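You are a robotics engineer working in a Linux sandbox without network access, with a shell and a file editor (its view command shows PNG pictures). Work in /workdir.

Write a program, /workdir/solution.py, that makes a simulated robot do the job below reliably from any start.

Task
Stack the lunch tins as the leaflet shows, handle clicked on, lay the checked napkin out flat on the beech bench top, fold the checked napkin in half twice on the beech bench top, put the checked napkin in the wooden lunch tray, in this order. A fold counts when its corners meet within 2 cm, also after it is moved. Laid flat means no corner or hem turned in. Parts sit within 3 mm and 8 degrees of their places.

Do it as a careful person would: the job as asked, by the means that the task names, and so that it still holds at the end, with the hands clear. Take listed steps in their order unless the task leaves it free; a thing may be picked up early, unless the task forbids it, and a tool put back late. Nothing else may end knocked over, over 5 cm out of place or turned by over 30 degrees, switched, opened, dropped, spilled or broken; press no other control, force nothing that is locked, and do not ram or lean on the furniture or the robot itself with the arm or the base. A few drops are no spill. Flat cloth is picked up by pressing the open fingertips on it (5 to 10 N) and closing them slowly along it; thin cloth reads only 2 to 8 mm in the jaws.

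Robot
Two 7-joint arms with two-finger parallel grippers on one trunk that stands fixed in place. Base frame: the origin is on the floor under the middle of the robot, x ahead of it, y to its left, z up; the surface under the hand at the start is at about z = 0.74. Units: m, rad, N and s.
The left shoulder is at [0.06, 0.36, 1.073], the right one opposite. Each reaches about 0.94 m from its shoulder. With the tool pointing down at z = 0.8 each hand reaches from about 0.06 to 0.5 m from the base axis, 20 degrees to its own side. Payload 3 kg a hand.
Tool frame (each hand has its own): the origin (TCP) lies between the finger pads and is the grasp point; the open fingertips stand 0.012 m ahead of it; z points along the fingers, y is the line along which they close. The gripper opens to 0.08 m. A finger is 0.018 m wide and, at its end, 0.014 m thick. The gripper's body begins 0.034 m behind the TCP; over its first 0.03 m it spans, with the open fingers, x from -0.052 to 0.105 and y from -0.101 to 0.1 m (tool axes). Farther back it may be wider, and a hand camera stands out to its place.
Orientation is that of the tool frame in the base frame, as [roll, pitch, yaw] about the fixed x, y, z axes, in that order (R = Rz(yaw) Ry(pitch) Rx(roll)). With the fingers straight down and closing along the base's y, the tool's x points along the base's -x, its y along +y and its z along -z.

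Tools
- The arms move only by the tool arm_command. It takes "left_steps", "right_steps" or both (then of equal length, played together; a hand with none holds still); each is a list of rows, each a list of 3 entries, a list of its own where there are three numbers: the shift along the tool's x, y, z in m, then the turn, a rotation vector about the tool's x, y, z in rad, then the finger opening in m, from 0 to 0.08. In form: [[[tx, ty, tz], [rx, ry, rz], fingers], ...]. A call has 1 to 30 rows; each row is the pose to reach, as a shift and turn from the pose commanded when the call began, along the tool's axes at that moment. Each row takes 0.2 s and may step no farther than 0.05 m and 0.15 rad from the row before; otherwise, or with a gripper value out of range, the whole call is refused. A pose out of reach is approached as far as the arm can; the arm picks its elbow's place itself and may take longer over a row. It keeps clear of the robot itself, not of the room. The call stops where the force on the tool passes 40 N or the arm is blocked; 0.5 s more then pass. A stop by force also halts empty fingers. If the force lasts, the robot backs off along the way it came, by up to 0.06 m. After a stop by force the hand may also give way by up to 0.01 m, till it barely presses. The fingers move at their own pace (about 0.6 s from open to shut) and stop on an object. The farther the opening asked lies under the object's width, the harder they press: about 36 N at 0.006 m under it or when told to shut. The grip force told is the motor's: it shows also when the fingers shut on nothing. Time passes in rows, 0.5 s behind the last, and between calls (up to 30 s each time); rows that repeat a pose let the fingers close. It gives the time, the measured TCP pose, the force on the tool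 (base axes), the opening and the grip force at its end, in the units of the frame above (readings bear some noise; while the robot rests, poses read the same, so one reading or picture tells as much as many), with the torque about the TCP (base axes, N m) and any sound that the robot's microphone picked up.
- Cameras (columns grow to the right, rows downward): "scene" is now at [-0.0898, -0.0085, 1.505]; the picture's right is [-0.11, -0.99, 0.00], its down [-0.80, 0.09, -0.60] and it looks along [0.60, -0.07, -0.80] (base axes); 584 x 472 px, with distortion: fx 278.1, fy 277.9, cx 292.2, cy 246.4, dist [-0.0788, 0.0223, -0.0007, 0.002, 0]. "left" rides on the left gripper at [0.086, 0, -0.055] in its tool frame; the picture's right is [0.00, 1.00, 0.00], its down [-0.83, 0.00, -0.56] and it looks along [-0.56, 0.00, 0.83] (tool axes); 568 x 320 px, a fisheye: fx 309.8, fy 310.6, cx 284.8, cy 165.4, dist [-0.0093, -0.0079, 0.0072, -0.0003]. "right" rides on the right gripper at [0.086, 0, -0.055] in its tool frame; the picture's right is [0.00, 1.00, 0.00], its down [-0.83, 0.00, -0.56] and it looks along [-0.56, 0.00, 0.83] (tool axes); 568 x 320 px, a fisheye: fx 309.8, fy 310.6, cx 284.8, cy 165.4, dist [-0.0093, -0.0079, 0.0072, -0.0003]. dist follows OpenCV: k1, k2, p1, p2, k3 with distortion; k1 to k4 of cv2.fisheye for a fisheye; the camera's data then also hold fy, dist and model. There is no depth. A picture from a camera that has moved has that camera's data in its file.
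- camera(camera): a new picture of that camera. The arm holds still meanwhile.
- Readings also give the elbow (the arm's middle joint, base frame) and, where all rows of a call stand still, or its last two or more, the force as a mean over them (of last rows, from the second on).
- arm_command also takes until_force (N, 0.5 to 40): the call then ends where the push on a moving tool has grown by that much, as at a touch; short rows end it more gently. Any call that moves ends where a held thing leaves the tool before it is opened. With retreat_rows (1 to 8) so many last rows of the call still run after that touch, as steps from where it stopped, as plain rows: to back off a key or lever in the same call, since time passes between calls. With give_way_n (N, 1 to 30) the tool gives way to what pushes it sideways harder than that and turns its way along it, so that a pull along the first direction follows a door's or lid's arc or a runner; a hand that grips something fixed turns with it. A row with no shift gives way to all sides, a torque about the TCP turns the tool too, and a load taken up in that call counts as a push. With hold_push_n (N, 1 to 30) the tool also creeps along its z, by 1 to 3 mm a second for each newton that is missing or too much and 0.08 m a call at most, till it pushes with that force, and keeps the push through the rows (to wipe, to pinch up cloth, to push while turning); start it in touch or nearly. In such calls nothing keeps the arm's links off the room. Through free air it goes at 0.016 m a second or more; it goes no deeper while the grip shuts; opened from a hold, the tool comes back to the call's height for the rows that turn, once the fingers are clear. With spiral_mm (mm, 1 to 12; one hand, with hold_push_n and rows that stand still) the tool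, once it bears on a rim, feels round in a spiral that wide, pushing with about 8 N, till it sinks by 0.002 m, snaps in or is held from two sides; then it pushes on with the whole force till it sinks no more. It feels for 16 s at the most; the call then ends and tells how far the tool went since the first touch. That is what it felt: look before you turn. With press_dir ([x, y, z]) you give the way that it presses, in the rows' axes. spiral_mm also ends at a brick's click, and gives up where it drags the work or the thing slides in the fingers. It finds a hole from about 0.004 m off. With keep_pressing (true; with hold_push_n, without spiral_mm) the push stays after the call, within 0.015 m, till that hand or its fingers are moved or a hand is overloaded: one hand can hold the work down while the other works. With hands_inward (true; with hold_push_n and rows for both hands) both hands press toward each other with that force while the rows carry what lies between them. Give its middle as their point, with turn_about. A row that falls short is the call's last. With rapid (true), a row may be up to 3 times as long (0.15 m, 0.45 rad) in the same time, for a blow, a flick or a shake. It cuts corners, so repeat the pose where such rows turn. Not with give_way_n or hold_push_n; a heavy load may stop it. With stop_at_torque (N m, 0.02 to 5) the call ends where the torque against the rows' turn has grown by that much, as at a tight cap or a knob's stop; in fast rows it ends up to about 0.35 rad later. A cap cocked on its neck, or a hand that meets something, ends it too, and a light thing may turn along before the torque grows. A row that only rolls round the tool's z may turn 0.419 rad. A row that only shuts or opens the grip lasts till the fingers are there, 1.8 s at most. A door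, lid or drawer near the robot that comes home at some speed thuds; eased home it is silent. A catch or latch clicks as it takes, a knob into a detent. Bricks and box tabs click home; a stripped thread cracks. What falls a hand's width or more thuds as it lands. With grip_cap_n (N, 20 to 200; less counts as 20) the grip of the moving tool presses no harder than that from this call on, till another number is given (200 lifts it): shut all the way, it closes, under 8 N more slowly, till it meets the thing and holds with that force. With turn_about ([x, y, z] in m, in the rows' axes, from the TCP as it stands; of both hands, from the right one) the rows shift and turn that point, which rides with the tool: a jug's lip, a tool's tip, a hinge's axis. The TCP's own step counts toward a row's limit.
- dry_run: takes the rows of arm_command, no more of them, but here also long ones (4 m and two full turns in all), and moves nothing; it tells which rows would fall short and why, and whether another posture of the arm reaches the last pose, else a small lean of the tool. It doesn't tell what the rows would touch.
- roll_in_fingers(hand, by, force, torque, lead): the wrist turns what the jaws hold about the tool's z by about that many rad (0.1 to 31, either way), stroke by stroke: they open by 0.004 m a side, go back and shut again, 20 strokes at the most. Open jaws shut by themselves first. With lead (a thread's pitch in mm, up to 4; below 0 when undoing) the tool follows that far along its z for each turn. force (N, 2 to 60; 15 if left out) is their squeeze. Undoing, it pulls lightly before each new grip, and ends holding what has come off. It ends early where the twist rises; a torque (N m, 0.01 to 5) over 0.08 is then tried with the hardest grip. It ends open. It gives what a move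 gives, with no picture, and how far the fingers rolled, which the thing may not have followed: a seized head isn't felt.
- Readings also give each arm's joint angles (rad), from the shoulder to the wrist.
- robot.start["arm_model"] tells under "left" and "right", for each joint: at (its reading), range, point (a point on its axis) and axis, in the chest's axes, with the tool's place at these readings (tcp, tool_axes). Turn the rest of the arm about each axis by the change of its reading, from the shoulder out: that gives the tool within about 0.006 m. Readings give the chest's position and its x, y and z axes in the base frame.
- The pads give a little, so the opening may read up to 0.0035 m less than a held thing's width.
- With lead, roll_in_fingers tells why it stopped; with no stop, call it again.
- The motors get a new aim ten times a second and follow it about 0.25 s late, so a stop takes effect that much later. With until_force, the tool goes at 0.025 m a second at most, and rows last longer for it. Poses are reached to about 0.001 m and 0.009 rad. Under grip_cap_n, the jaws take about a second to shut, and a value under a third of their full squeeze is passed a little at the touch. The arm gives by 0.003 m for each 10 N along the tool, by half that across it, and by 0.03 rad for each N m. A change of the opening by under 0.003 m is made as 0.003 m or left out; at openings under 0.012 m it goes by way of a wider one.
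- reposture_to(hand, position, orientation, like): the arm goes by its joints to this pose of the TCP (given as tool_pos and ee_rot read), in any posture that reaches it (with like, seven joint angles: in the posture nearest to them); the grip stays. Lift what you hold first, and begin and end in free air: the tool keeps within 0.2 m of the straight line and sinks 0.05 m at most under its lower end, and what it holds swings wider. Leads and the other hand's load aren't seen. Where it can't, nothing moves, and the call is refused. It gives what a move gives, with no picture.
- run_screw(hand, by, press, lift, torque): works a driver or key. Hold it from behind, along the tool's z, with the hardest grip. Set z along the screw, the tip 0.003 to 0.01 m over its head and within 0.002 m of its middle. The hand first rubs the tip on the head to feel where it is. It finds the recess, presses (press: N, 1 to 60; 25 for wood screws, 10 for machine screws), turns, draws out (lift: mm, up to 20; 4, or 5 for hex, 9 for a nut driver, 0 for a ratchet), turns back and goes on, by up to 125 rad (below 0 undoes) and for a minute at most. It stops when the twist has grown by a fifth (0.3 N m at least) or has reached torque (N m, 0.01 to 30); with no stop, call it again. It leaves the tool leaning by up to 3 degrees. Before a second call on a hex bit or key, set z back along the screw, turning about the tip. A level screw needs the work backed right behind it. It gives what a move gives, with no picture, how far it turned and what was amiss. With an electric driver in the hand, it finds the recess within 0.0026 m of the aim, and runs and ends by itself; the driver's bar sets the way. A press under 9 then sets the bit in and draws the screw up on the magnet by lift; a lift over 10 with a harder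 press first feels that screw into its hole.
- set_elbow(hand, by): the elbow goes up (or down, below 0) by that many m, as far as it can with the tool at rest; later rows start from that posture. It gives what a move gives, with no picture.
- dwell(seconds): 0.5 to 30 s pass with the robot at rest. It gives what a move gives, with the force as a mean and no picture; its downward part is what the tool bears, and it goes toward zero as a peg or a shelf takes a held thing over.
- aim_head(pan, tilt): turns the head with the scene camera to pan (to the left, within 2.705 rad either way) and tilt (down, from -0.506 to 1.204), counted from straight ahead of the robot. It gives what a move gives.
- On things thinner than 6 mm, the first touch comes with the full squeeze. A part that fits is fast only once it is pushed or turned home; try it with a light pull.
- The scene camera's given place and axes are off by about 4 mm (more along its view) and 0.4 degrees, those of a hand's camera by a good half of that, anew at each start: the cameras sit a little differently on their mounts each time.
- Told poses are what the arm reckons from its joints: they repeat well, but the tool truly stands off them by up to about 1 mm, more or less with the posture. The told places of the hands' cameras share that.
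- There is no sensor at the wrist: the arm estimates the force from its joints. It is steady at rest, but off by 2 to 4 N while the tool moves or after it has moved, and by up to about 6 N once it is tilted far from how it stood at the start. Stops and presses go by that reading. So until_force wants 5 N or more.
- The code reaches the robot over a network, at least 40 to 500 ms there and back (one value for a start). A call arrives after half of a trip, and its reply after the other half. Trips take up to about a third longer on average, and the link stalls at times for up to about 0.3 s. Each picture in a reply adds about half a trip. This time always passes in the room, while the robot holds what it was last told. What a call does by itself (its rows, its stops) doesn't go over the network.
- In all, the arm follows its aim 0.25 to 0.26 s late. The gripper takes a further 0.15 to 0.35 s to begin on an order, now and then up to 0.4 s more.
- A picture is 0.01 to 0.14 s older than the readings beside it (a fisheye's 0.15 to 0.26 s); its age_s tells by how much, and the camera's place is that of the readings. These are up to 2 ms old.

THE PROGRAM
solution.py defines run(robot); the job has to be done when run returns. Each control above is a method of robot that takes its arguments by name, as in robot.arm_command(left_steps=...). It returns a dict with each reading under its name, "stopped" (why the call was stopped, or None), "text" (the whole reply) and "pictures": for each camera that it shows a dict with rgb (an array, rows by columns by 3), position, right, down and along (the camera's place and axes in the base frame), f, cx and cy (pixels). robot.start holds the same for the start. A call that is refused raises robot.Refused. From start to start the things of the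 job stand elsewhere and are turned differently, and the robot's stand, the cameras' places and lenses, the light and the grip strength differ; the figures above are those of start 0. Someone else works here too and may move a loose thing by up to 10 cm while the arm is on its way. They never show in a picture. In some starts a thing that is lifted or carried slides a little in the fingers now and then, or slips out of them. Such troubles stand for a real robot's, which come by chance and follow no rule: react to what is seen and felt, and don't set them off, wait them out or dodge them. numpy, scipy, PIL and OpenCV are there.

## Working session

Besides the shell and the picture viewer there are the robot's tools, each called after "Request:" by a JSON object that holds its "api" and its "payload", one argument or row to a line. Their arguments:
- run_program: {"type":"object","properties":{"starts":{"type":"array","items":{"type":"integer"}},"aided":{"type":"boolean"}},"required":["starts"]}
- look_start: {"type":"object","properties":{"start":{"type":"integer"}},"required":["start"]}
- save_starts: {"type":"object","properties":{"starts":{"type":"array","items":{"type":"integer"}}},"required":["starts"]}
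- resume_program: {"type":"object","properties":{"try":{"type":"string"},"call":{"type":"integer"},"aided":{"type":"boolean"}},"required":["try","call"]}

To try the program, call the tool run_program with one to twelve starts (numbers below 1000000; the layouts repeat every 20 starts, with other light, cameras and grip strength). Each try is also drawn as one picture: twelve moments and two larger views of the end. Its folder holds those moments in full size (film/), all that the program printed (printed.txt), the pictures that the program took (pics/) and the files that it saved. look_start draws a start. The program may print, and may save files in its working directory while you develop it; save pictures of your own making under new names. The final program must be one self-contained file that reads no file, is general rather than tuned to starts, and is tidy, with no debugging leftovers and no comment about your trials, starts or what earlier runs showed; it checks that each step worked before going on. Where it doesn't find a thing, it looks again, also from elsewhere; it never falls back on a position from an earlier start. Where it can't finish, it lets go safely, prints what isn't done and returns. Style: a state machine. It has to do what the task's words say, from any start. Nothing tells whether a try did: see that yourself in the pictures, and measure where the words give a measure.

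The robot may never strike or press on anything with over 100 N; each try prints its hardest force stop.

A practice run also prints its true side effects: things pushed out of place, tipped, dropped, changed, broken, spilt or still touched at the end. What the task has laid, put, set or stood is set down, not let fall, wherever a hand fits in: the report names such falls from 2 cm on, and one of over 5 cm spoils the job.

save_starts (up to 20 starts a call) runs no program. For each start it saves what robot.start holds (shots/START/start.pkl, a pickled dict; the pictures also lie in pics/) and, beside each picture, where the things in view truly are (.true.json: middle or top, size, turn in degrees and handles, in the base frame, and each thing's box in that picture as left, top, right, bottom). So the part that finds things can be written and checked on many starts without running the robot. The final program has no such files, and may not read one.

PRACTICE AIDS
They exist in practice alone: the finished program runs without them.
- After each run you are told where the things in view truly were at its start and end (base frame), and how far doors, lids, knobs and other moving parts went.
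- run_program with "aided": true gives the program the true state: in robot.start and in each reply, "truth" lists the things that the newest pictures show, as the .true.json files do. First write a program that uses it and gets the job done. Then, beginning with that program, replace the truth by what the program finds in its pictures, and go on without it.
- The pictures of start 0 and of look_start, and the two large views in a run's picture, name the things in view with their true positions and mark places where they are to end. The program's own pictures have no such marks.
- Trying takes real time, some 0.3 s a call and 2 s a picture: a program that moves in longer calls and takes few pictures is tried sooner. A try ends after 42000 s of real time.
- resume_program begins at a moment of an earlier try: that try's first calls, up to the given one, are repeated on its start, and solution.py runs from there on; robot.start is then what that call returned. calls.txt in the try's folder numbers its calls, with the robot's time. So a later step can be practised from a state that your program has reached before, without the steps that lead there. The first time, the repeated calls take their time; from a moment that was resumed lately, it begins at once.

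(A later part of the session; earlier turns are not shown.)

```bash
cd /workdir; cat dev/p2_arms.py dev/p3_room.py
```

```text
# ---------------------------------------------------------------- the arms

class Arms:
    """Moves the hands through poses and keeps track of what they were last told."""

    def __init__(self, robot):
        self.robot = robot
        self.reading = robot.start
        self.pose = {h: Pose(np.zeros(3), -SIDE[h] * 1.2, min(max(self.width(h), 0.0), OPEN)) for h in HANDS}
        self.pose = {h: self.measured(h) for h in HANDS}

    def width(self, hand):
        return self.reading[hand + "_gripper_width"]

    def force(self, hand):
        return np.array(self.reading[hand + "_wrist_force"])

    def measured(self, hand):
        axes = Rotation.from_euler("xyz", self.reading[hand + "_ee_rot"]).as_matrix()
        lean = unit(np.cross(-UP, axes[:, 2])) * np.arccos(np.clip(-axes[2, 2], -1, 1))
        yaw = nearest_angle(bearing(-(turn(-lean) @ axes)[:, 0]), self.pose[hand].yaw, 2 * np.pi)
        return Pose(np.array(self.reading[hand + "_tool_pos"], float), yaw, self.pose[hand].opening, lean[:2])

    def play(self, rows, **options):
        """Send poses of 0.2 s each; returns why the robot stopped early, or None."""
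        for first in range(0, len(next(iter(rows.values()))), 30):
            steps = {}
            for hand, poses in rows.items():
                origin, back = self.pose[hand].point, self.pose[hand].axes.T
                steps[hand + "_steps"] = [
                    [(back @ (p.point - origin)).tolist(), Rotation.from_matrix(back @ p.axes).as_rotvec().tolist(),
                     float(p.opening)] for p in poses[first:first + 30]]
            self.reading = self.robot.arm_command(**steps, **options)
            stopped = self.reading["stopped"]
            for hand, poses in rows.items():
                self.pose[hand] = poses[first:first + 30][-1]
                if stopped or "hold_push_n" in options or "give_way_n" in options:
                    self.pose[hand] = self.measured(hand)
            if stopped:
                return stopped
        return None

    def rows(self, routes, speed):
        """Cut routes with equal numbers of waypoints into rows that the hands play together."""
        rows = {hand: [] for hand in routes}
        last = {hand: self.pose[hand] for hand in routes}
        for goals in zip(*routes.values()):
            goals = dict(zip(routes, goals))
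            need = max(max(dist(last[h].point, g.point) / (0.2 * speed),
                           (abs(g.yaw - last[h].yaw) + dist(g.lean, last[h].lean)) / 0.14) for h, g in goals.items())
            count = max(int(np.ceil(need - 1e-6)), 1)
            for hand, goal in goals.items():
                rows[hand] += [last[hand].toward(goal, (k + 1) / count) for k in range(count)]
            last = goals
        return rows

    def follow(self, routes, speed=0.24, ease=0, leeway=0.02, **options):
        """Move hands along waypoints, the last stretch in at least ease rows; any stop on the way is trouble."""
        routes = {hand: list(route) for hand, route in routes.items()}
        for hand, route in routes.items():
            before = ([self.pose[hand]] + route)[-2]
            route[-1:-1] = [before.toward(route[-1], k / ease) for k in range(1, ease)]
        stopped = self.play(self.rows(routes, speed), **options)
        if stopped:
            raise Trouble(stopped)
        for hand in routes:
            short = dist(self.measured(hand).point, self.pose[hand].point)
            if short > 0.02:
                self.pose[hand] = self.measured(hand)
            if short > leeway:
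                raise Trouble(f"the {hand} hand fell short")

    def go(self, hand, *route, **options):
        self.follow({hand: route}, **options)

    def look(self, camera):
        view = View(self.robot.camera(camera=camera)["pictures"][camera])
        if camera in HANDS:
            pose = self.measured(camera)
            view.hide_fingers(pose.point, pose.axes, self.width(camera))
        return view

    def travel(self, goals, room, **options):
        """Up, across and down to poses, high enough to pass over whatever stands in the way."""
        for height in (0.85, 0.98, 1.1):
            routes = {}
            for hand, goal in goals.items():
                ends = self.pose[hand], goal
                routes[hand] = [p.at_height(max(p.point[2], height)).within_reach(hand) for p in ends] + [goal]
            if all(room.clearance(a.toward(b, share)) > 0.025
                   for a, b, _ in routes.values() for share in np.linspace(0.1, 0.9, 9)):
                break
        self.follow(routes, **options)


# ---------------------------------------------------------------- the room

TRAY_HALF = 0.125
TRAY_FLOOR = 0.745
BOARD_HALF = 0.16
BOARD_Z = 0.752
HAND_BALLS = np.array([[0, 0, -0.005, 0.025], [0, 0.075, -0.06, 0.035], [0, -0.075, -0.06, 0.035], [0, 0, -0.07, 0.05],
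                       [0.086, 0, -0.055, 0.028], [0, 0, -0.15, 0.06]])


@dataclass(frozen=True)
class Square:
    centre: np.ndarray
    yaw: float
    half: float

    def gap(self, points):
        """Distances of points from the square, below 0 inside it."""
        way = heading(self.yaw)
        beyond = np.abs((points - self.centre) @ np.array([way, across(way)]).T) - self.half
        return np.linalg.norm(np.maximum(beyond, 0), axis=-1) + np.minimum(beyond.max(-1), 0)

    def rim(self):
        return rectangle(self.centre, self.yaw, 2 * self.half, 2 * self.half)


def rectangle(centre, angle, length, width):
    """Points along the sides of a rectangle whose length lies at an angle."""
    a, b = heading(angle) * length / 2, across(heading(angle)) * width / 2
    corners = centre + np.array([a + b, a - b, -a - b, b - a, a + b])
    return np.vstack([np.linspace(p, q, 6, endpoint=False) for p, q in zip(corners, corners[1:])])


@dataclass
class Room:
    """The bench's near and right edges and what stands on it; posts are rows of x, y, radius and top."""
    near: float
    right: float
    board: Square
    tray: Square
    posts: np.ndarray

    def floor_gap(self, points, tray=True):
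        """The least distance of points on the bench from its edges and from the things on it."""
        gaps = [points[:, 0] - self.near, points[:, 1] - self.right, self.board.gap(points),
                np.linalg.norm(points[:, None] - self.posts[:, :2], axis=-1) - self.posts[:, 2]]
        return min(gap.min() for gap in gaps + [self.tray.gap(points)] * tray)

    def level(self, xy):
        """The height of the surface at a place."""
        return BOARD_Z if self.board.gap(xy) < 0.03 else TRAY_FLOOR if self.tray.gap(xy) < 0 else BENCH_Z

    def clearance(self, pose):
        """How far a hand stays from the things that stand up from the bench."""
        balls = pose.point + HAND_BALLS[:, :3] @ pose.axes.T
        beside = np.linalg.norm(balls[:, None, :2] - self.posts[:, :2], axis=-1) - self.posts[:, 2]
        return (np.maximum(beside, balls[:, 2:] - self.posts[:, 3]) - HAND_BALLS[:, 3:]).min()

    def ease(self, poses):
        """The least margin that hands have to the limits of their arms and wrists, to things and to each other."""
        margins = [arm_gap(poses)] if len(poses) == 2 else []
        for hand, pose in poses.items():
            twist = SIDE[hand] * (pose.yaw - bearing(pose.point - SHOULDER[hand]))
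            margins += [pose.reach(hand), 0.1 * min(1.9 - twist, twist + 3.45), self.clearance(pose)]
        return min(margins)
```

```bash
cd /workdir; cat dev/p4_clothsee.py
```

```text
# ---------------------------------------------------------------- seeing the napkin

NAPKIN = 0.352
CHECKS = 24
CHECK = NAPKIN / CHECKS


@dataclass
class Corner:
    """A point of the napkin's outline; match tells how much the checks there look like one of its own corners."""
    tip: np.ndarray
    inward: np.ndarray
    angle: float
    flaw: float
    match: float = 0.0

    @property
    def grade(self):
        """About 1 for a corner of the napkin that lies flat, below 0.5 for other points."""
        return self.match - 0.8 * abs(self.angle - np.pi / 2) - 40 * max(self.flaw - 0.002, 0)

    def hem(self, side):
        """The direction of the hem that leaves the corner to the left (1) or right (-1) of its middle line."""
        return heading(bearing(self.inward) + side * self.angle / 2)


def fit_line(points):
    """A point on the best straight line through the points, and its direction."""
    middle = points.mean(0)
    return middle, np.linalg.svd(points - middle, full_matrices=False)[2][0]


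def crossing(first, second):
    normals = np.array([across(first[1]), across(second[1])])
    return np.linalg.lstsq(normals, [normals[0] @ first[0], normals[1] @ second[0]], rcond=None)[0]


class Cloth:
    """The napkin as it shows in a plan."""

    def __init__(self, plan):
        self.plan = plan
        redness, yellowness = chroma(cv2.GaussianBlur(plan.rgb, (0, 0), 0.7))
        self.redness = redness
        self.mask = self._segment(redness, yellowness)
        self.area = self.mask.sum() * plan.cell ** 2
        self.middle = plan.xy[self.mask].mean(0) if self.area else None
        contours, _ = cv2.findContours(self.mask.astype(np.uint8), cv2.RETR_EXTERNAL, cv2.CHAIN_APPROX_NONE)
        self.outline = self._evened(plan.place(contours[0][:, 0, ::-1])) if self.area > 4e-4 else np.zeros((0, 2))
        self.cut = plan.at(plan.grown(~np.pad(plan.seen[1:-1, 1:-1], 1), 0.004), self.outline) > 0
        self.corners = self._corners()

    def _segment(self, redness, yellowness):
        plan = self.plan
        tint = redness - 1.2 * yellowness
        wood = np.percentile(tint[plan.seen], 35) if plan.seen.any() else 0
        red = plan.opened(plan.seen & (tint > wood + 0.55) & (redness > 0.4), 0.0018)
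        labels, count = ndimage.label(red)
        sizes = np.bincount(labels.ravel()) * plan.cell ** 2
        squares = red & (sizes < 4 * CHECK ** 2)[labels]
        core = largest_patch(plan.closed(squares, 0.016), squares / sizes[labels])
        if len(np.unique(labels[core & squares])) < 6:
            return np.zeros_like(core)
        core = largest_patch(plan.closed(red & plan.grown(core, 0.03), 0.014), core)
        paleness = np.minimum(redness, 0.3) - 1.2 * yellowness
        near = plan.grown(core, 1.7 * CHECK)
        around = plan.seen & plan.grown(near, 0.03) & ~near
        white = np.percentile(paleness[core], 25)
        floor = np.percentile(paleness[around], 50) if around.any() else wood
        glare = (plan.rgb[..., 1] > 243) & (redness < 0.06) & ~plan.grown(core, 1.1 * CHECK)
        cloth = plan.seen & near & ~glare & (paleness > white - np.clip(0.42 * (white - floor), 0.06, 0.16))
        cloth = plan.opened(ndimage.binary_fill_holes(cloth | core), 0.003)
        return ndimage.binary_fill_holes(largest_patch(plan.closed(cloth, 0.008), core))

    @staticmethod
    def _evened(outline):
        """The outline with a point every 2 mm."""
        ring = np.vstack([outline, outline[:1]])
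        run = np.r_[0, np.cumsum(np.linalg.norm(np.diff(ring, axis=0), axis=1))]
        return np.stack([np.interp(np.arange(0, run[-1], 0.002), run, ring[:, k]) for k in (0, 1)], -1)

    def _corners(self, arm=20):
        """Places where two fairly straight stretches of the outline meet in a point."""
        ring = self.outline
        if len(ring) < 4 * arm:
            return []
        chord = (np.roll(ring, arm, 0) + np.roll(ring, -arm, 0)) / 2
        sharpness = np.linalg.norm(chord - ring, axis=1) * (self.plan.at(self.mask, (chord + ring) / 2) > 0.5)
        peaks = (sharpness == ndimage.maximum_filter1d(sharpness, arm + 1, mode="wrap")) & (sharpness > 0.014)
        found = []
        for i in np.flatnonzero(peaks):
            if self.cut[(i + np.arange(-arm // 2, arm // 2 + 1)) % len(ring)].any():
                continue
            sides = [ring[(i + way * np.arange(5, arm + 5)) % len(ring)] for way in (-1, 1)]
            lines = [fit_line(side) for side in sides]
            ways = [way * np.sign(way @ (middle - ring[i])) for middle, way in lines]
            tip = crossing(*lines)
            flaw = max(np.abs((side - tip) @ across(way)).max() for side, way in zip(sides, ways))
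            if dist(tip, ring[i]) > 0.018:
                tip, flaw = ring[i], flaw + 0.01
            inward = unit(ways[0] + ways[1])
            found.append(Corner(tip, inward, np.arccos(np.clip(ways[0] @ ways[1], -1, 1)), flaw,
                                self._corner_match(tip, inward)))
        return found

    def _likeness(self, points, u, v):
        """Best correlation, over small shifts, of the picture with the checks at check coordinates u and v."""
        shifts = np.array([[x, y] for x in (-1, 0, 1) for y in (-1, 0, 1)]) * 0.003
        seen = np.minimum(self.plan.at(self.redness, points + shifts[:, None]), 0.8)
        stripes = np.array([((u + i) % 2 < 1) * 1.0 + ((v + j) % 2 < 1) for i in (0, 1) for j in (0, 1)])
        seen, checks = [(m - m.mean(1)[:, None]) / (m.std(1)[:, None] + 1e-6) for m in (seen, stripes ** 2)]
        return (checks @ seen.T / len(u)).max(1)

    def _corner_match(self, tip, inward):
        u, v = np.mgrid[0.25:3:0.5, 0.25:3:0.5].reshape(2, -1)
        ways = [heading(bearing(inward) - np.pi / 4 + twist) for twist in (-0.1, 0, 0.1)]
        return max(self._likeness(tip + CHECK * (np.outer(u, w) + np.outer(v, across(w))), u, v).max() for w in ways)

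    def lies_flat_along(self, corner, side):
        """How well the checks show in the strip along one hem of a corner."""
        u, v = np.mgrid[0.25:3.5:0.5, 0.25:2:0.5].reshape(2, -1)
        way = corner.hem(side)
        return self._likeness(corner.tip + CHECK * (np.outer(u, way) - side * np.outer(v, across(way))), u, v).max()

    def bend(self, a, b):
        """How far the outline strays from the straight line between two of its points."""
        i, j = sorted(int(np.argmin(np.linalg.norm(self.outline - p, axis=1))) for p in (a, b))
        stretches = self.outline[i:j + 1], np.vstack([self.outline[j:], self.outline[:i + 1]])
        return np.abs((min(stretches, key=len) - a) @ across(unit(b - a))).max()

    def hems(self):
        """Pairs of the napkin's own corners that have one hem between them, the neatest first."""
        found = []
        for a, b in combinations([k for k in self.corners if k.grade > 0.35], 2):
            way = unit(b.tip - a.tip)
            same_side = (a.inward @ across(way)) * (b.inward @ across(way)) > 0.2
            if same_side and min(a.inward @ way, -b.inward @ way) > 0.35 and 0.3 < dist(a.tip, b.tip) < 0.37:
                fault = abs(dist(a.tip, b.tip) - NAPKIN) + 0.5 * self.bend(a.tip, b.tip)
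                found.append((fault - 0.03 * min(a.grade, b.grade), a, b))
        return [(a, b) for _, a, b in sorted(found, key=lambda entry: entry[0])]

    def quad(self):
        """The corners of the four-sided figure that fits the outline, in order round it, or None."""
        if len(self.outline) < 80 or self.cut.mean() > 0.1:
            return None
        box = cv2.boxPoints(cv2.minAreaRect(self.outline.astype(np.float32))).astype(float)
        lines = []
        for a, b in zip(box, np.roll(box, -1, 0)):
            along = (self.outline - a) @ unit(b - a) / dist(a, b)
            side = self.outline[(abs(along - 0.5) < 0.4) & (abs((self.outline - a) @ across(unit(b - a))) < 0.035)]
            if len(side) < 15:
                return None
            lines.append(fit_line(side))
        return np.array([crossing(lines[k - 1], lines[k]) for k in range(4)])

    def flatness(self):
        """How well the worst part shows the checks of the open napkin, and how much its worst corner or hem lacks."""
        quad = self.quad()
        if quad is None or self.area < 0.9 * NAPKIN ** 2:
            return 0.0, NAPKIN
        blocks = []
        for i, j in np.mgrid[:CHECKS:4, :CHECKS:4].reshape(2, -1).T:
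            u, v = np.mgrid[i + 0.25:i + 4:0.5, j + 0.25:j + 4:0.5].reshape(2, -1)
            s, t = u / CHECKS, v / CHECKS
            blocks.append(self._likeness(np.stack([(1 - s) * (1 - t), s * (1 - t), s * t, (1 - s) * t], -1) @ quad, u, v))
        rim = np.vstack([np.linspace(a, b, 24) for a, b in zip(quad, np.roll(quad, -1, 0))])
        gaps = np.linalg.norm(rim[:, None] - self.outline, axis=-1).min(1)
        return np.min(blocks, 0).max(), gaps.max()
```

```bash
cd /workdir; cat dev/p6_napkin.py
```

```text
# ---------------------------------------------------------------- handling the napkin

ONE_LAYER = 0.0012
TWO_LAYERS = 0.0028
CLOSE_PITCH = 0.2
CLOSE_SPAN = 0.125


@dataclass(frozen=True)
class Lay:
    """A way to lay down cloth that hangs from both hands; side tells which way across their line they draw it."""
    middle: np.ndarray
    angle: float
    side: int
    span: float
    length: float
    pitch: float = 0.0
    extra: float = 0.05
    floor: float = BENCH_Z
    twist: float = 0.0

    @property
    def way(self):
        return across(heading(self.angle)) * self.side

    def path(self):
        """How far behind its last place and how high the held edge is on its way down."""
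        return (self.length + self.extra, self.length + 0.02), (self.length - 0.02, self.length - 0.04), (0.035, 0.022), (0, 0)

    def stations(self):
        """Poses of the hands from where the cloth hangs free to where it lies with its middle in place."""
        end = self.middle + self.way * self.length / 2
        return [{hand: pose.within_reach(hand, min(0.1 + 2.5 * up, 0.6)) for hand, pose in pair(
            end - self.way * back, self.angle, self.span, self.floor + FINGERTIP + 0.007 + up, 0.0, self.pitch, self.twist).items()}
            for back, up in self.path()]

    def footprint(self, width):
        return rectangle(self.middle - self.way * (self.extra / 2 - 0.015), self.angle, width, self.length + self.extra + 0.02)


class Drape(Lay):
    """A lay that draws the lower half out backward and then lays the held half over it."""

    def path(self):
        return ((-0.075, 0.335), (0.0, 0.275), (0.15, 0.125), (0.23, 0.08), (0.17, 0.12), (0.11, 0.12), (0.05, 0.07),
                (0.02, 0.022), (0, 0))

    def footprint(self, width):
        return rectangle(self.middle + self.way * 0.03, self.angle, width, self.length + 0.1)


class Napkin:
    """Lays the napkin out, folds it and puts it in the tray."""

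    def __init__(self, arms, room):
        self.arms, self.room = arms, room
        board_edge = room.board.rim()[:, 1].min()
        self.site = vec(max(0.565, room.near + 0.24), min(board_edge - 0.25, room.right + 0.52))
        self.last_seen = self.site
        self.rest = Pose(vec(0.45, self.site[1] + 0.45, 1.1), -0.5)
        self.openings = 0
        self.spine = self.quad = None

    # ------------------------------------------------------------ looking

    def glance(self, hand, at, half, cell=0.0012):
        return Cloth(Plan(self.arms.look(hand), at, half, self.room.level(at) + 0.002, cell))

    def look(self, at=None, distance=0.58):
        """The whole napkin from above; if it is cut off or missing, from other places too."""
        places = [self.last_seen if at is None else at, self.site, self.room.tray.centre, self.site + (-0.15, 0.15),
                  self.site + (0.15, 0.0)]
        cloth = None
        for attempt in range(7):
            place = places.pop(0)
            view = viewpoint(vec(place + (0.07 * distance, 0), BENCH_Z), distance, 0.0, 0.1).within_reach("right")
            self.arms.travel({"right": view, "left": self.rest}, self.room, leeway=0.2)
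            cloth = self.glance("right", place, 0.55 * distance, distance / 400)
            if cloth.area and (not cloth.cut.any() or attempt >= 2):
                self.last_seen = cloth.middle
                return cloth
            if cloth.area:
                places.insert(0, cloth.middle + (0.02 * attempt, 0))
            distance = min(distance * 1.25, 0.62)
            if not places:
                break
        raise Trouble("the napkin is not to be seen")

    def close_look(self, hand, corner):
        """A corner as the hand that hovers over it sees it."""
        corners = self.glance(hand, corner.tip, 0.12, 0.0008).corners
        found = min((k for k in corners if dist(k.tip, corner.tip) < 0.03), key=lambda k: dist(k.tip, corner.tip), default=corner)
        log('    refine', hand, (found.tip - corner.tip) * 1000, found.grade)
        return found

    # ------------------------------------------------------------ taking and laying

    def holds(self, hand, least=ONE_LAYER):
        return self.arms.pose[hand].opening == 0 and least < self.arms.width(hand) < 0.03

    def pinch(self, grips, layers=1, inward=None):
        """Press the open fingertips on the cloth, shut them and lift; with inward, the inner finger stays put."""
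        arms = self.arms
        grips = {hand: grip.at_height(self.room.level(grip.point[:2]) + FINGERTIP + 0.0015 + 0.0012 * layers
                                      + 0.009 * np.hypot(*grip.lean)) for hand, grip in grips.items()}
        arms.travel({hand: grip.shifted(z=0.085) for hand, grip in grips.items()}, self.room)
        arms.follow({hand: [grip.shifted(z=0.03), grip.shifted(z=0.011), grip] for hand, grip in grips.items()}, ease=3)
        rows = {hand: [grip] * 4 + [grip.but(opening=0.0)] for hand, grip in grips.items()}
        if inward is not None:
            rows = {hand: [grip] * 4 + [grip.but(opening=grip.opening * (1 - k)).shifted(*inward * grip.opening * k / 2)
                                        for k in (0.2, 0.4, 0.6, 0.8, 1, 1, 1, 1, 1)] for hand, grip in grips.items()}
        arms.play(rows, hold_push_n=8, grip_cap_n=25)
        if max(arms.width(hand) for hand in grips) > 0.008:
            arms.play({hand: [arms.pose[hand].but(opening=0.0)] * 3 for hand in grips})
        arms.play(arms.rows({hand: [arms.pose[hand].but(opening=0.0).shifted(z=z) for z in (0.015, 0.04)]
                             for hand in grips}, 0.13))
        return all(self.holds(hand) for hand in grips)

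    def hem_grip(self, hand, spot, inward, yaw, layers=1, gather=0.033):
        """A grip across an edge: one finger just outside it on the bench, the other on the cloth."""
        opening = gather + 0.011
        roll = -0.0012 * layers / (opening + 0.009) * across(inward)
        return Pose(vec(spot + inward * (gather - opening / 2), self.room.level(spot) + FINGERTIP),
                    nearest_angle(yaw, -SIDE[hand] * 1.2, 2 * np.pi), opening, roll)

    def tip_grip(self, hand, corner, side):
        """A grip across one hem of a corner, and the way in which it closes."""
        hem = corner.hem(side)
        return self.hem_grip(hand, corner.tip + hem * 0.016, -side * across(hem), bearing(hem)), -side * across(hem)

    def edge_grips(self, left, right, layers=1, gather=0.033):
        """Grips of both hands across the edge between two corners, the way they close, and the side the edge faces."""
        edge, length = unit(right.tip - left.tip), dist(right.tip, left.tip)
        side = np.sign(across(edge) @ (left.inward + right.inward))
        span, pitch = (length - 0.032, 0.0) if length > 0.25 else (CLOSE_SPAN, CLOSE_PITCH)
        spots = pair((left.tip + right.tip) / 2, bearing(-edge), span, 0)
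        return {hand: self.hem_grip(hand, spot.point[:2], across(edge) * side, spot.yaw, layers, gather).pitched(pitch)
                for hand, spot in spots.items()}, across(edge) * side, side

    def take_edge(self, left, right, layers=1, gather=0.033):
        """Both hands take an edge after a close look at its ends; gives the side it faces, or 0 if they missed."""
        grips = self.edge_grips(left, right, layers, gather)[0]
        apart = 0.05 * (dist(left.tip, right.tip) < 0.25)
        self.arms.travel({hand: grip.shifted(*-apart * heading(grip.yaw), 0.12) for hand, grip in grips.items()}, self.room)
        grips, inward, side = self.edge_grips(self.close_look("left", left), self.close_look("right", right), layers, gather)
        self.pinch(grips, layers, inward)
        log('  w', [self.arms.width(h) for h in HANDS])
        if all(self.holds(hand, ONE_LAYER if layers == 1 else TWO_LAYERS) for hand in HANDS):
            return side
        self.put_back(HANDS)
        return 0

    def corner_grip(self, hand, corner, depth, opening):
        spot = corner.tip + corner.inward * depth
        return Pose(vec(spot, self.room.level(spot) + FINGERTIP), easy_yaw(hand, bearing(corner.inward)), opening)

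    def release(self, hands, stroke=(0.0, 0.0)):
        """Open the hands and lift them, after a stroke that smooths the edge they held."""
        arms = self.arms
        arms.play({hand: [arms.pose[hand].but(opening=0.03)] * 2 for hand in hands})
        arms.follow({hand: [arms.pose[hand].shifted(*stroke, z) for z in (0.0, 0.03, 0.09)] for hand in hands},
                    speed=0.16 if any(stroke) else 0.24, leeway=0.2)

    def put_back(self, hands):
        """Set down what was only just lifted."""
        self.arms.follow({hand: [self.arms.pose[hand].shifted(z=-0.031)] for hand in hands}, ease=3)
        self.release(hands)

    def let_go(self):
        """After trouble: lower what is still held onto the free bench and open the hands."""
        arms = self.arms
        holding = [hand for hand in HANDS if self.holds(hand)]
        for hand in HANDS:
            if hand not in holding:
                pose = arms.measured(hand).but(opening=0.04)
                aside = Pose(vec(0.45, self.site[1] + 0.45 * SIDE[hand], 1.1), -0.5 * SIDE[hand])
                arms.go(hand, pose, pose.at_height(max(pose.point[2], 1.0)), aside, leeway=1)
        if holding:
            shift = self.site - np.mean([arms.pose[hand].point[:2] for hand in holding], 0)
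            high = {hand: arms.pose[hand].at_height(max(arms.pose[hand].point[2], 1.0)) for hand in holding}
            low = {hand: pose.shifted(*shift) for hand, pose in high.items()}
            arms.follow({hand: [high[hand], low[hand], low[hand].at_height(0.79).but(lean=(0.0, 0.0))] for hand in holding},
                        leeway=1)
            self.release(holding)
        self.last_seen = self.site

    def plan_lay(self, wish, width, sides, leeway=0.3):
        """The lay nearest to the wished one that suits both arms and leaves the cloth on the free bench."""
        def margin(lay):
            gap = self.room.floor_gap(lay.footprint(width))
            return gap if gap < -0.02 else min([gap] + [self.room.ease(poses) + 0.01 for poses in lay.stations()])

        changes = product(np.arange(-4, 5) * 0.02, np.arange(-4, 5) * 0.02, np.arange(-2, 3) * leeway / 2, sides)
        changes = sorted(changes, key=lambda c: np.hypot(c[0], c[1]) + 0.15 * abs(c[2]))
        return best((replace(wish, middle=wish.middle + (x, y), angle=wish.angle + twist, side=side)
                     for x, y, twist, side in changes), margin)[0]

    def lay(self, lay, hands=HANDS, stroke=0.0):
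        """Lift the cloth in both hands till it hangs, draw it down onto its place, and open the hands."""
        arms = self.arms
        stations = lay.stations()
        left, right = (arms.pose[hand].point for hand in HANDS)
        middle, span = (left + right) / 2, dist(left, right)
        angle = nearest_angle(bearing(left - right), np.pi / 2, 2 * np.pi)
        twist = arms.pose["right"].yaw - angle
        goal = (stations[0]["left"].point + stations[0]["right"].point) / 2
        top = max(goal[2], middle[2])
        route = [{hand: arms.pose[hand].at_height(middle[2] + min(0.14, top - middle[2])) for hand in HANDS}]
        for share in (0.25, 0.5, 0.75):
            z = min(top, route[0]["left"].point[2] + 0.5 * share)
            poses = pair(middle[:2] + (goal - middle)[:2] * share, angle + (lay.angle - angle) * share,
                         span + (lay.span - span) * share, z, 0.0, lay.pitch, twist + (lay.twist - twist) * share)
            route.append({hand: pose.within_reach(hand, 0.4) for hand, pose in poses.items()})
        arms.follow({hand: [poses[hand] for poses in route + stations[:1]] for hand in HANDS}, leeway=0.03)
        if not all(self.holds(hand) for hand in HANDS):
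            raise Trouble("the napkin slipped")
        arms.follow({hand: [poses[hand] for poses in stations[1:]] for hand in HANDS}, ease=3, leeway=0.03)
        self.release(hands, lay.way * stroke)
        self.last_seen = lay.middle

    def spread(self, side, span, twist=0.0):
        """Lay the napkin out from the two neighbouring corners in the hands."""
        angle = np.pi / 2 + np.clip(-0.1 - self.site[1], 0, 0.2)
        wish = Lay(self.site, angle, side, span, 0.32, extra=0.06, twist=twist)
        self.lay(self.plan_lay(wish, NAPKIN, [side]), stroke=STROKE)

    # ------------------------------------------------------------ laying it flat

    def take_first_corner(self, cloth):
        """The right hand takes a corner, or else any part; gives how its yaw differs from the corner's middle line."""
        room = self.room

        def suits(grip):
            return (room.ease({"right": grip}) > -0.01 and grip.point[0] > room.near + 0.03
                    and abs(room.tray.gap(grip.point[:2])) > 0.055)

        corners = [k for k in cloth.corners if suits(self.corner_grip("right", k, 0.02, 0.05))]
        corners.sort(key=lambda k: 2 * (k.tip[1] - cloth.middle[1]) - k.grade)
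        choice = max(self.openings - 1, 0) % (len(corners) + 1)
        self.openings += 1
        if choice == len(corners):
            grip = Pose(vec(cloth.middle, 0), 0.7 * self.openings % 2, 0.06)
            return 0.0 if self.pinch({"right": grip}, layers=2) else None
        corner = corners[choice]
        self.arms.travel({"right": self.corner_grip("right", corner, 0.0, OPEN).shifted(z=0.15)}, room)
        corner, close = self.close_look("right", corner), self.glance("right", corner.tip, 0.12, 0.0008)
        log('    strips', [close.lies_flat_along(corner, -s) for s in (-1, 1)])
        for side in sorted((-1, 1), key=lambda s: -close.lies_flat_along(corner, -s)):
            grip, inward = self.tip_grip("right", corner, side)
            if corner.grade > 0.3 and suits(grip):
                if self.pinch({"right": grip}, inward=inward):
                    return side * np.pi / 4
                self.put_back(["right"])
                break
        return 0.0 if self.pinch({"right": self.corner_grip("right", corner, 0.03, 0.06)}, layers=2) else None

    def draw_out(self, twist):
        """Let the napkin hang from the right hand and draw it along the bench, so that its far corner comes last."""
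        arms = self.arms
        start, end = vec(max(0.42, self.room.near + 0.11), self.site[1] + 0.17), self.site + (0.08, -0.33)
        way = unit(end - start)
        path = [Pose(vec(start + way * along, BENCH_Z + up), bearing(-way) + twist, 0.0).within_reach("right")
                for along, up in ((0.08, 0.45), (0.0, 0.51), (0.07, 0.41), (0.25, 0.35), (0.46, 0.17), (0.53, 0.13))]
        arms.go("right", arms.pose["right"].shifted(z=0.12), *path, leeway=0.05)
        if not self.holds("right"):
            raise Trouble("the napkin slipped")
        return start + way * 0.14, way

    def take_far_end(self, near, way):
        """The left hand takes the end of the drawn-out napkin; gives the length between the hands."""
        held = self.arms.pose["right"]
        for attempt in range(3):
            view = viewpoint(vec(near, BENCH_Z), 0.34, bearing(way), 0.45).within_reach("left")
            self.arms.travel({"left": view}, self.room, leeway=0.1)
            cloth = self.glance("left", near, 0.22)
            if not cloth.area:
                break
            tip = cloth.outline[np.argmin(cloth.outline @ way)]
            ends = [k for k in cloth.corners if (k.tip - tip) @ way < 0.025 and k.inward @ way > 0.5]
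            end = max(ends, key=lambda k: k.grade, default=Corner(tip, way, np.pi / 2, 0))
            grip = self.corner_grip("left", end, 0.03 + 0.006 * attempt, 0.065)
            if dist(grip.point, held.point) < 0.29 or self.room.ease({"left": grip, "right": held}) < -0.01:
                break
            if self.pinch({"left": grip}):
                return dist(grip.point, held.point)
            self.release(["left"])
        raise Trouble("the napkin's far end was not caught")

    def take_apex(self, lay):
        """The left hand takes the upper point of the triangle; gives the side to which its hem faces."""
        near = lay.middle - lay.way * 0.1
        held = self.arms.pose["right"]
        for attempt in range(3):
            view = viewpoint(vec(near, BENCH_Z), 0.3, bearing(held.point[:2] - near), 0.55).within_reach("left")
            self.arms.travel({"left": view}, self.room, leeway=0.1)
            corners = self.glance("left", near, 0.2).corners
            if not corners:
                break
            apex = max(corners, key=lambda k: 0.05 * k.grade - k.tip @ lay.way)
            side = max((-1, 1), key=lambda s: apex.hem(s) @ (held.point[:2] - apex.tip))
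            grip, inward = self.tip_grip("left", apex, side)
            grip, ease = best([grip, grip.pitched(CLOSE_PITCH)], lambda g: self.room.ease({"left": g, "right": held}))
            log('    apex ease', ease)
            if ease < -0.01:
                break
            if self.pinch({"left": grip}, inward=inward) and (attempt or not self.holds("left", TWO_LAYERS)):
                return -side
            self.put_back(["left"])
        raise Trouble("no second corner was caught")

    def open_up(self, cloth):
        """From a heap by way of a triangle to two neighbouring corners."""
        twist = self.take_first_corner(cloth)
        if twist is None:
            raise Trouble("the napkin was not caught")
        span = min(self.take_far_end(*self.draw_out(twist)) + 0.01, 0.43)
        wish = Lay(self.site - (0.01, 0), np.radians(80), -1, span, 0.235, CLOSE_PITCH, twist=twist)
        lay = self.plan_lay(wish, span - 0.05, [-1], 0.1)
        self.lay(lay, ["left"])
        side = self.take_apex(lay)
        self.spread(side, 0.31, twist - side * np.pi / 4 if twist else 0.0)

    def lay_again(self, cloth):
        """Lay the napkin anew from its neatest hem; tells whether one was within reach."""
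        def margin(ends):
            grips = self.edge_grips(*ends)[0]
            left, right = (grips[hand].point[:2] for hand in HANDS)
            return min(self.room.ease(grips), left[1] - right[1] + 0.1, self.room.floor_gap(np.array([left, right])) - 0.02)

        for hem in cloth.hems():
            ends, ease = best((hem, hem[::-1]), margin, 1)
            if ease > -0.008:
                side = self.take_edge(*ends)
                if side:
                    self.spread(side, 0.316)
                return True
        return False

    def flatten(self):
        relays = 0
        for _ in range(9):
            cloth = self.look()
            match, lack = cloth.flatness()
            log('flat?', cloth.area / NAPKIN ** 2, match, lack, len(cloth.hems()))
            if match > 0.5 and lack < 0.014 and cloth.area > 0.95 * NAPKIN ** 2:
                return cloth
            if cloth.area > 0.62 * NAPKIN ** 2 and relays < 4 and self.lay_again(cloth):
                relays += 1
            else:
                relays = 0
                self.open_up(cloth)
        raise Trouble("the napkin does not lie flat")

    # ------------------------------------------------------------ folding

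    def fold_once(self, cloth):
        """Pinch a ridge along the middle, lift it so that the halves hang together, and lay them down."""
        quad = cloth.quad()
        middles = (quad + np.roll(quad, 1, 0)) / 2
        lines = [((middles[k] + middles[k - 2]) / 2, nearest_angle(bearing(middles[k] - middles[k - 2]), np.pi / 2),
                  dist(middles[k], middles[k - 2]) - 0.05) for k in (0, 1)]
        lines.sort(key=lambda line: abs(line[1] - np.pi / 2))
        line, _ = best(lines, lambda line: self.room.ease(pair(*line, BENCH_Z + FINGERTIP)), 0)
        if not self.pinch(pair(*line, 0, 0.045)):
            self.put_back(HANDS)
            raise Trouble("the napkin's middle was not caught")
        self.lay(self.plan_lay(Lay(self.site, np.radians(160), 1, line[2], 0.165), NAPKIN, [1, -1], 0.2))
        self.folded(NAPKIN, NAPKIN / 2)

    def folded(self, length, width):
        """The corners of the folded napkin, the first side being a long one; it has to be neat and of that size."""
        cloth = self.look(distance=0.22 + 0.75 * length)
        quad = cloth.quad()
        if quad is not None:
            if dist(quad[0], quad[1]) < dist(quad[1], quad[2]):
                quad = np.roll(quad, 1, 0)
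            excess = np.linalg.norm(quad - np.roll(quad, -1, 0), axis=1) - (length, width, length, width)
            log('folded', excess, cloth.area / (length * width))
            if -0.024 < excess.min() and excess.max() < 0.016 and cloth.area > 0.85 * length * width:
                self.quad = quad
                return quad
        raise Trouble("the fold is not neat")

    def edge_toward(self, way):
        """The left and right corner of the folded napkin's edge that faces a way."""
        quad = self.quad
        ends = sorted(np.argsort(quad @ way)[2:], key=lambda k: -quad[k, 1])
        return [Corner(quad[k], unit(unit(quad[k - 1] - quad[k]) + unit(quad[k - 3] - quad[k])), np.pi / 2, 0) for k in ends]

    def fold_twice(self):
        """Lift the strip by its near end, draw its lower half out on the bench and lay the upper half over it."""
        along = unit(self.quad[1] + self.quad[2] - self.quad[0] - self.quad[3])
        for attempt in range(3):
            if self.take_edge(*self.edge_toward(-along * np.sign(along[0])), 2):
                break
            self.part_hands()
            self.folded(NAPKIN, NAPKIN / 2)
        else:
            raise Trouble("the napkin's end was not caught")
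        lay = self.plan_lay(Drape(self.site + (0, 0.15), np.radians(85), 1, CLOSE_SPAN, 0.14, CLOSE_PITCH), NAPKIN / 2, [1], 0.2)
        self.lay(lay, stroke=STROKE)
        self.spine = -lay.way
        self.part_hands()
        self.folded(NAPKIN / 2, NAPKIN / 2)

    def part_hands(self):
        self.arms.follow({hand: [self.arms.pose[hand].shifted(y=0.03 * SIDE[hand], z=0.12)] for hand in HANDS}, leeway=0.2)

    # ------------------------------------------------------------ into the tray

    def tray_lay(self, tray):
        return Lay(tray.centre + heading(tray.yaw) * 0.007, tray.yaw + np.pi / 2, 1, CLOSE_SPAN, 0.15, CLOSE_PITCH, 0.015,
                   TRAY_FLOOR + 0.003)

    def tray_place(self):
        """Where beside the folded napkin both hands reach into the tray."""
        def margin(tray):
            gap = min(self.room.floor_gap(tray.rim(), tray=False) + 0.01, tray.gap(self.quad).min() - 0.01)
            return gap if gap < -0.01 else min([gap] + [self.room.ease(p) + 0.01 for p in self.tray_lay(tray).stations()])

        beside = vec(0.47, self.quad[:, 1].min() - TRAY_HALF - 0.035)
        changes = sorted(product(np.arange(-4, 7) * 0.015, np.arange(-2, 2) * 0.015), key=lambda c: np.hypot(*c))
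        return best((Square(beside + change, 0.0, TRAY_HALF) for change in changes), margin)[0]

    def put_in_tray(self):
        for attempt in range(3):
            self.folded(NAPKIN / 2, NAPKIN / 2)
            if self.take_edge(*self.edge_toward(self.spine * ENDS), 2, 0.036 + 0.005 * attempt):
                break
            self.part_hands()
        else:
            raise Trouble("not all layers were caught")
        self.lay(self.tray_lay(self.room.tray))
        self.part_hands()
        if self.room.tray.gap(self.folded(NAPKIN / 2, NAPKIN / 2)).max() > 0:
            raise Trouble("the napkin is not inside the tray")
```

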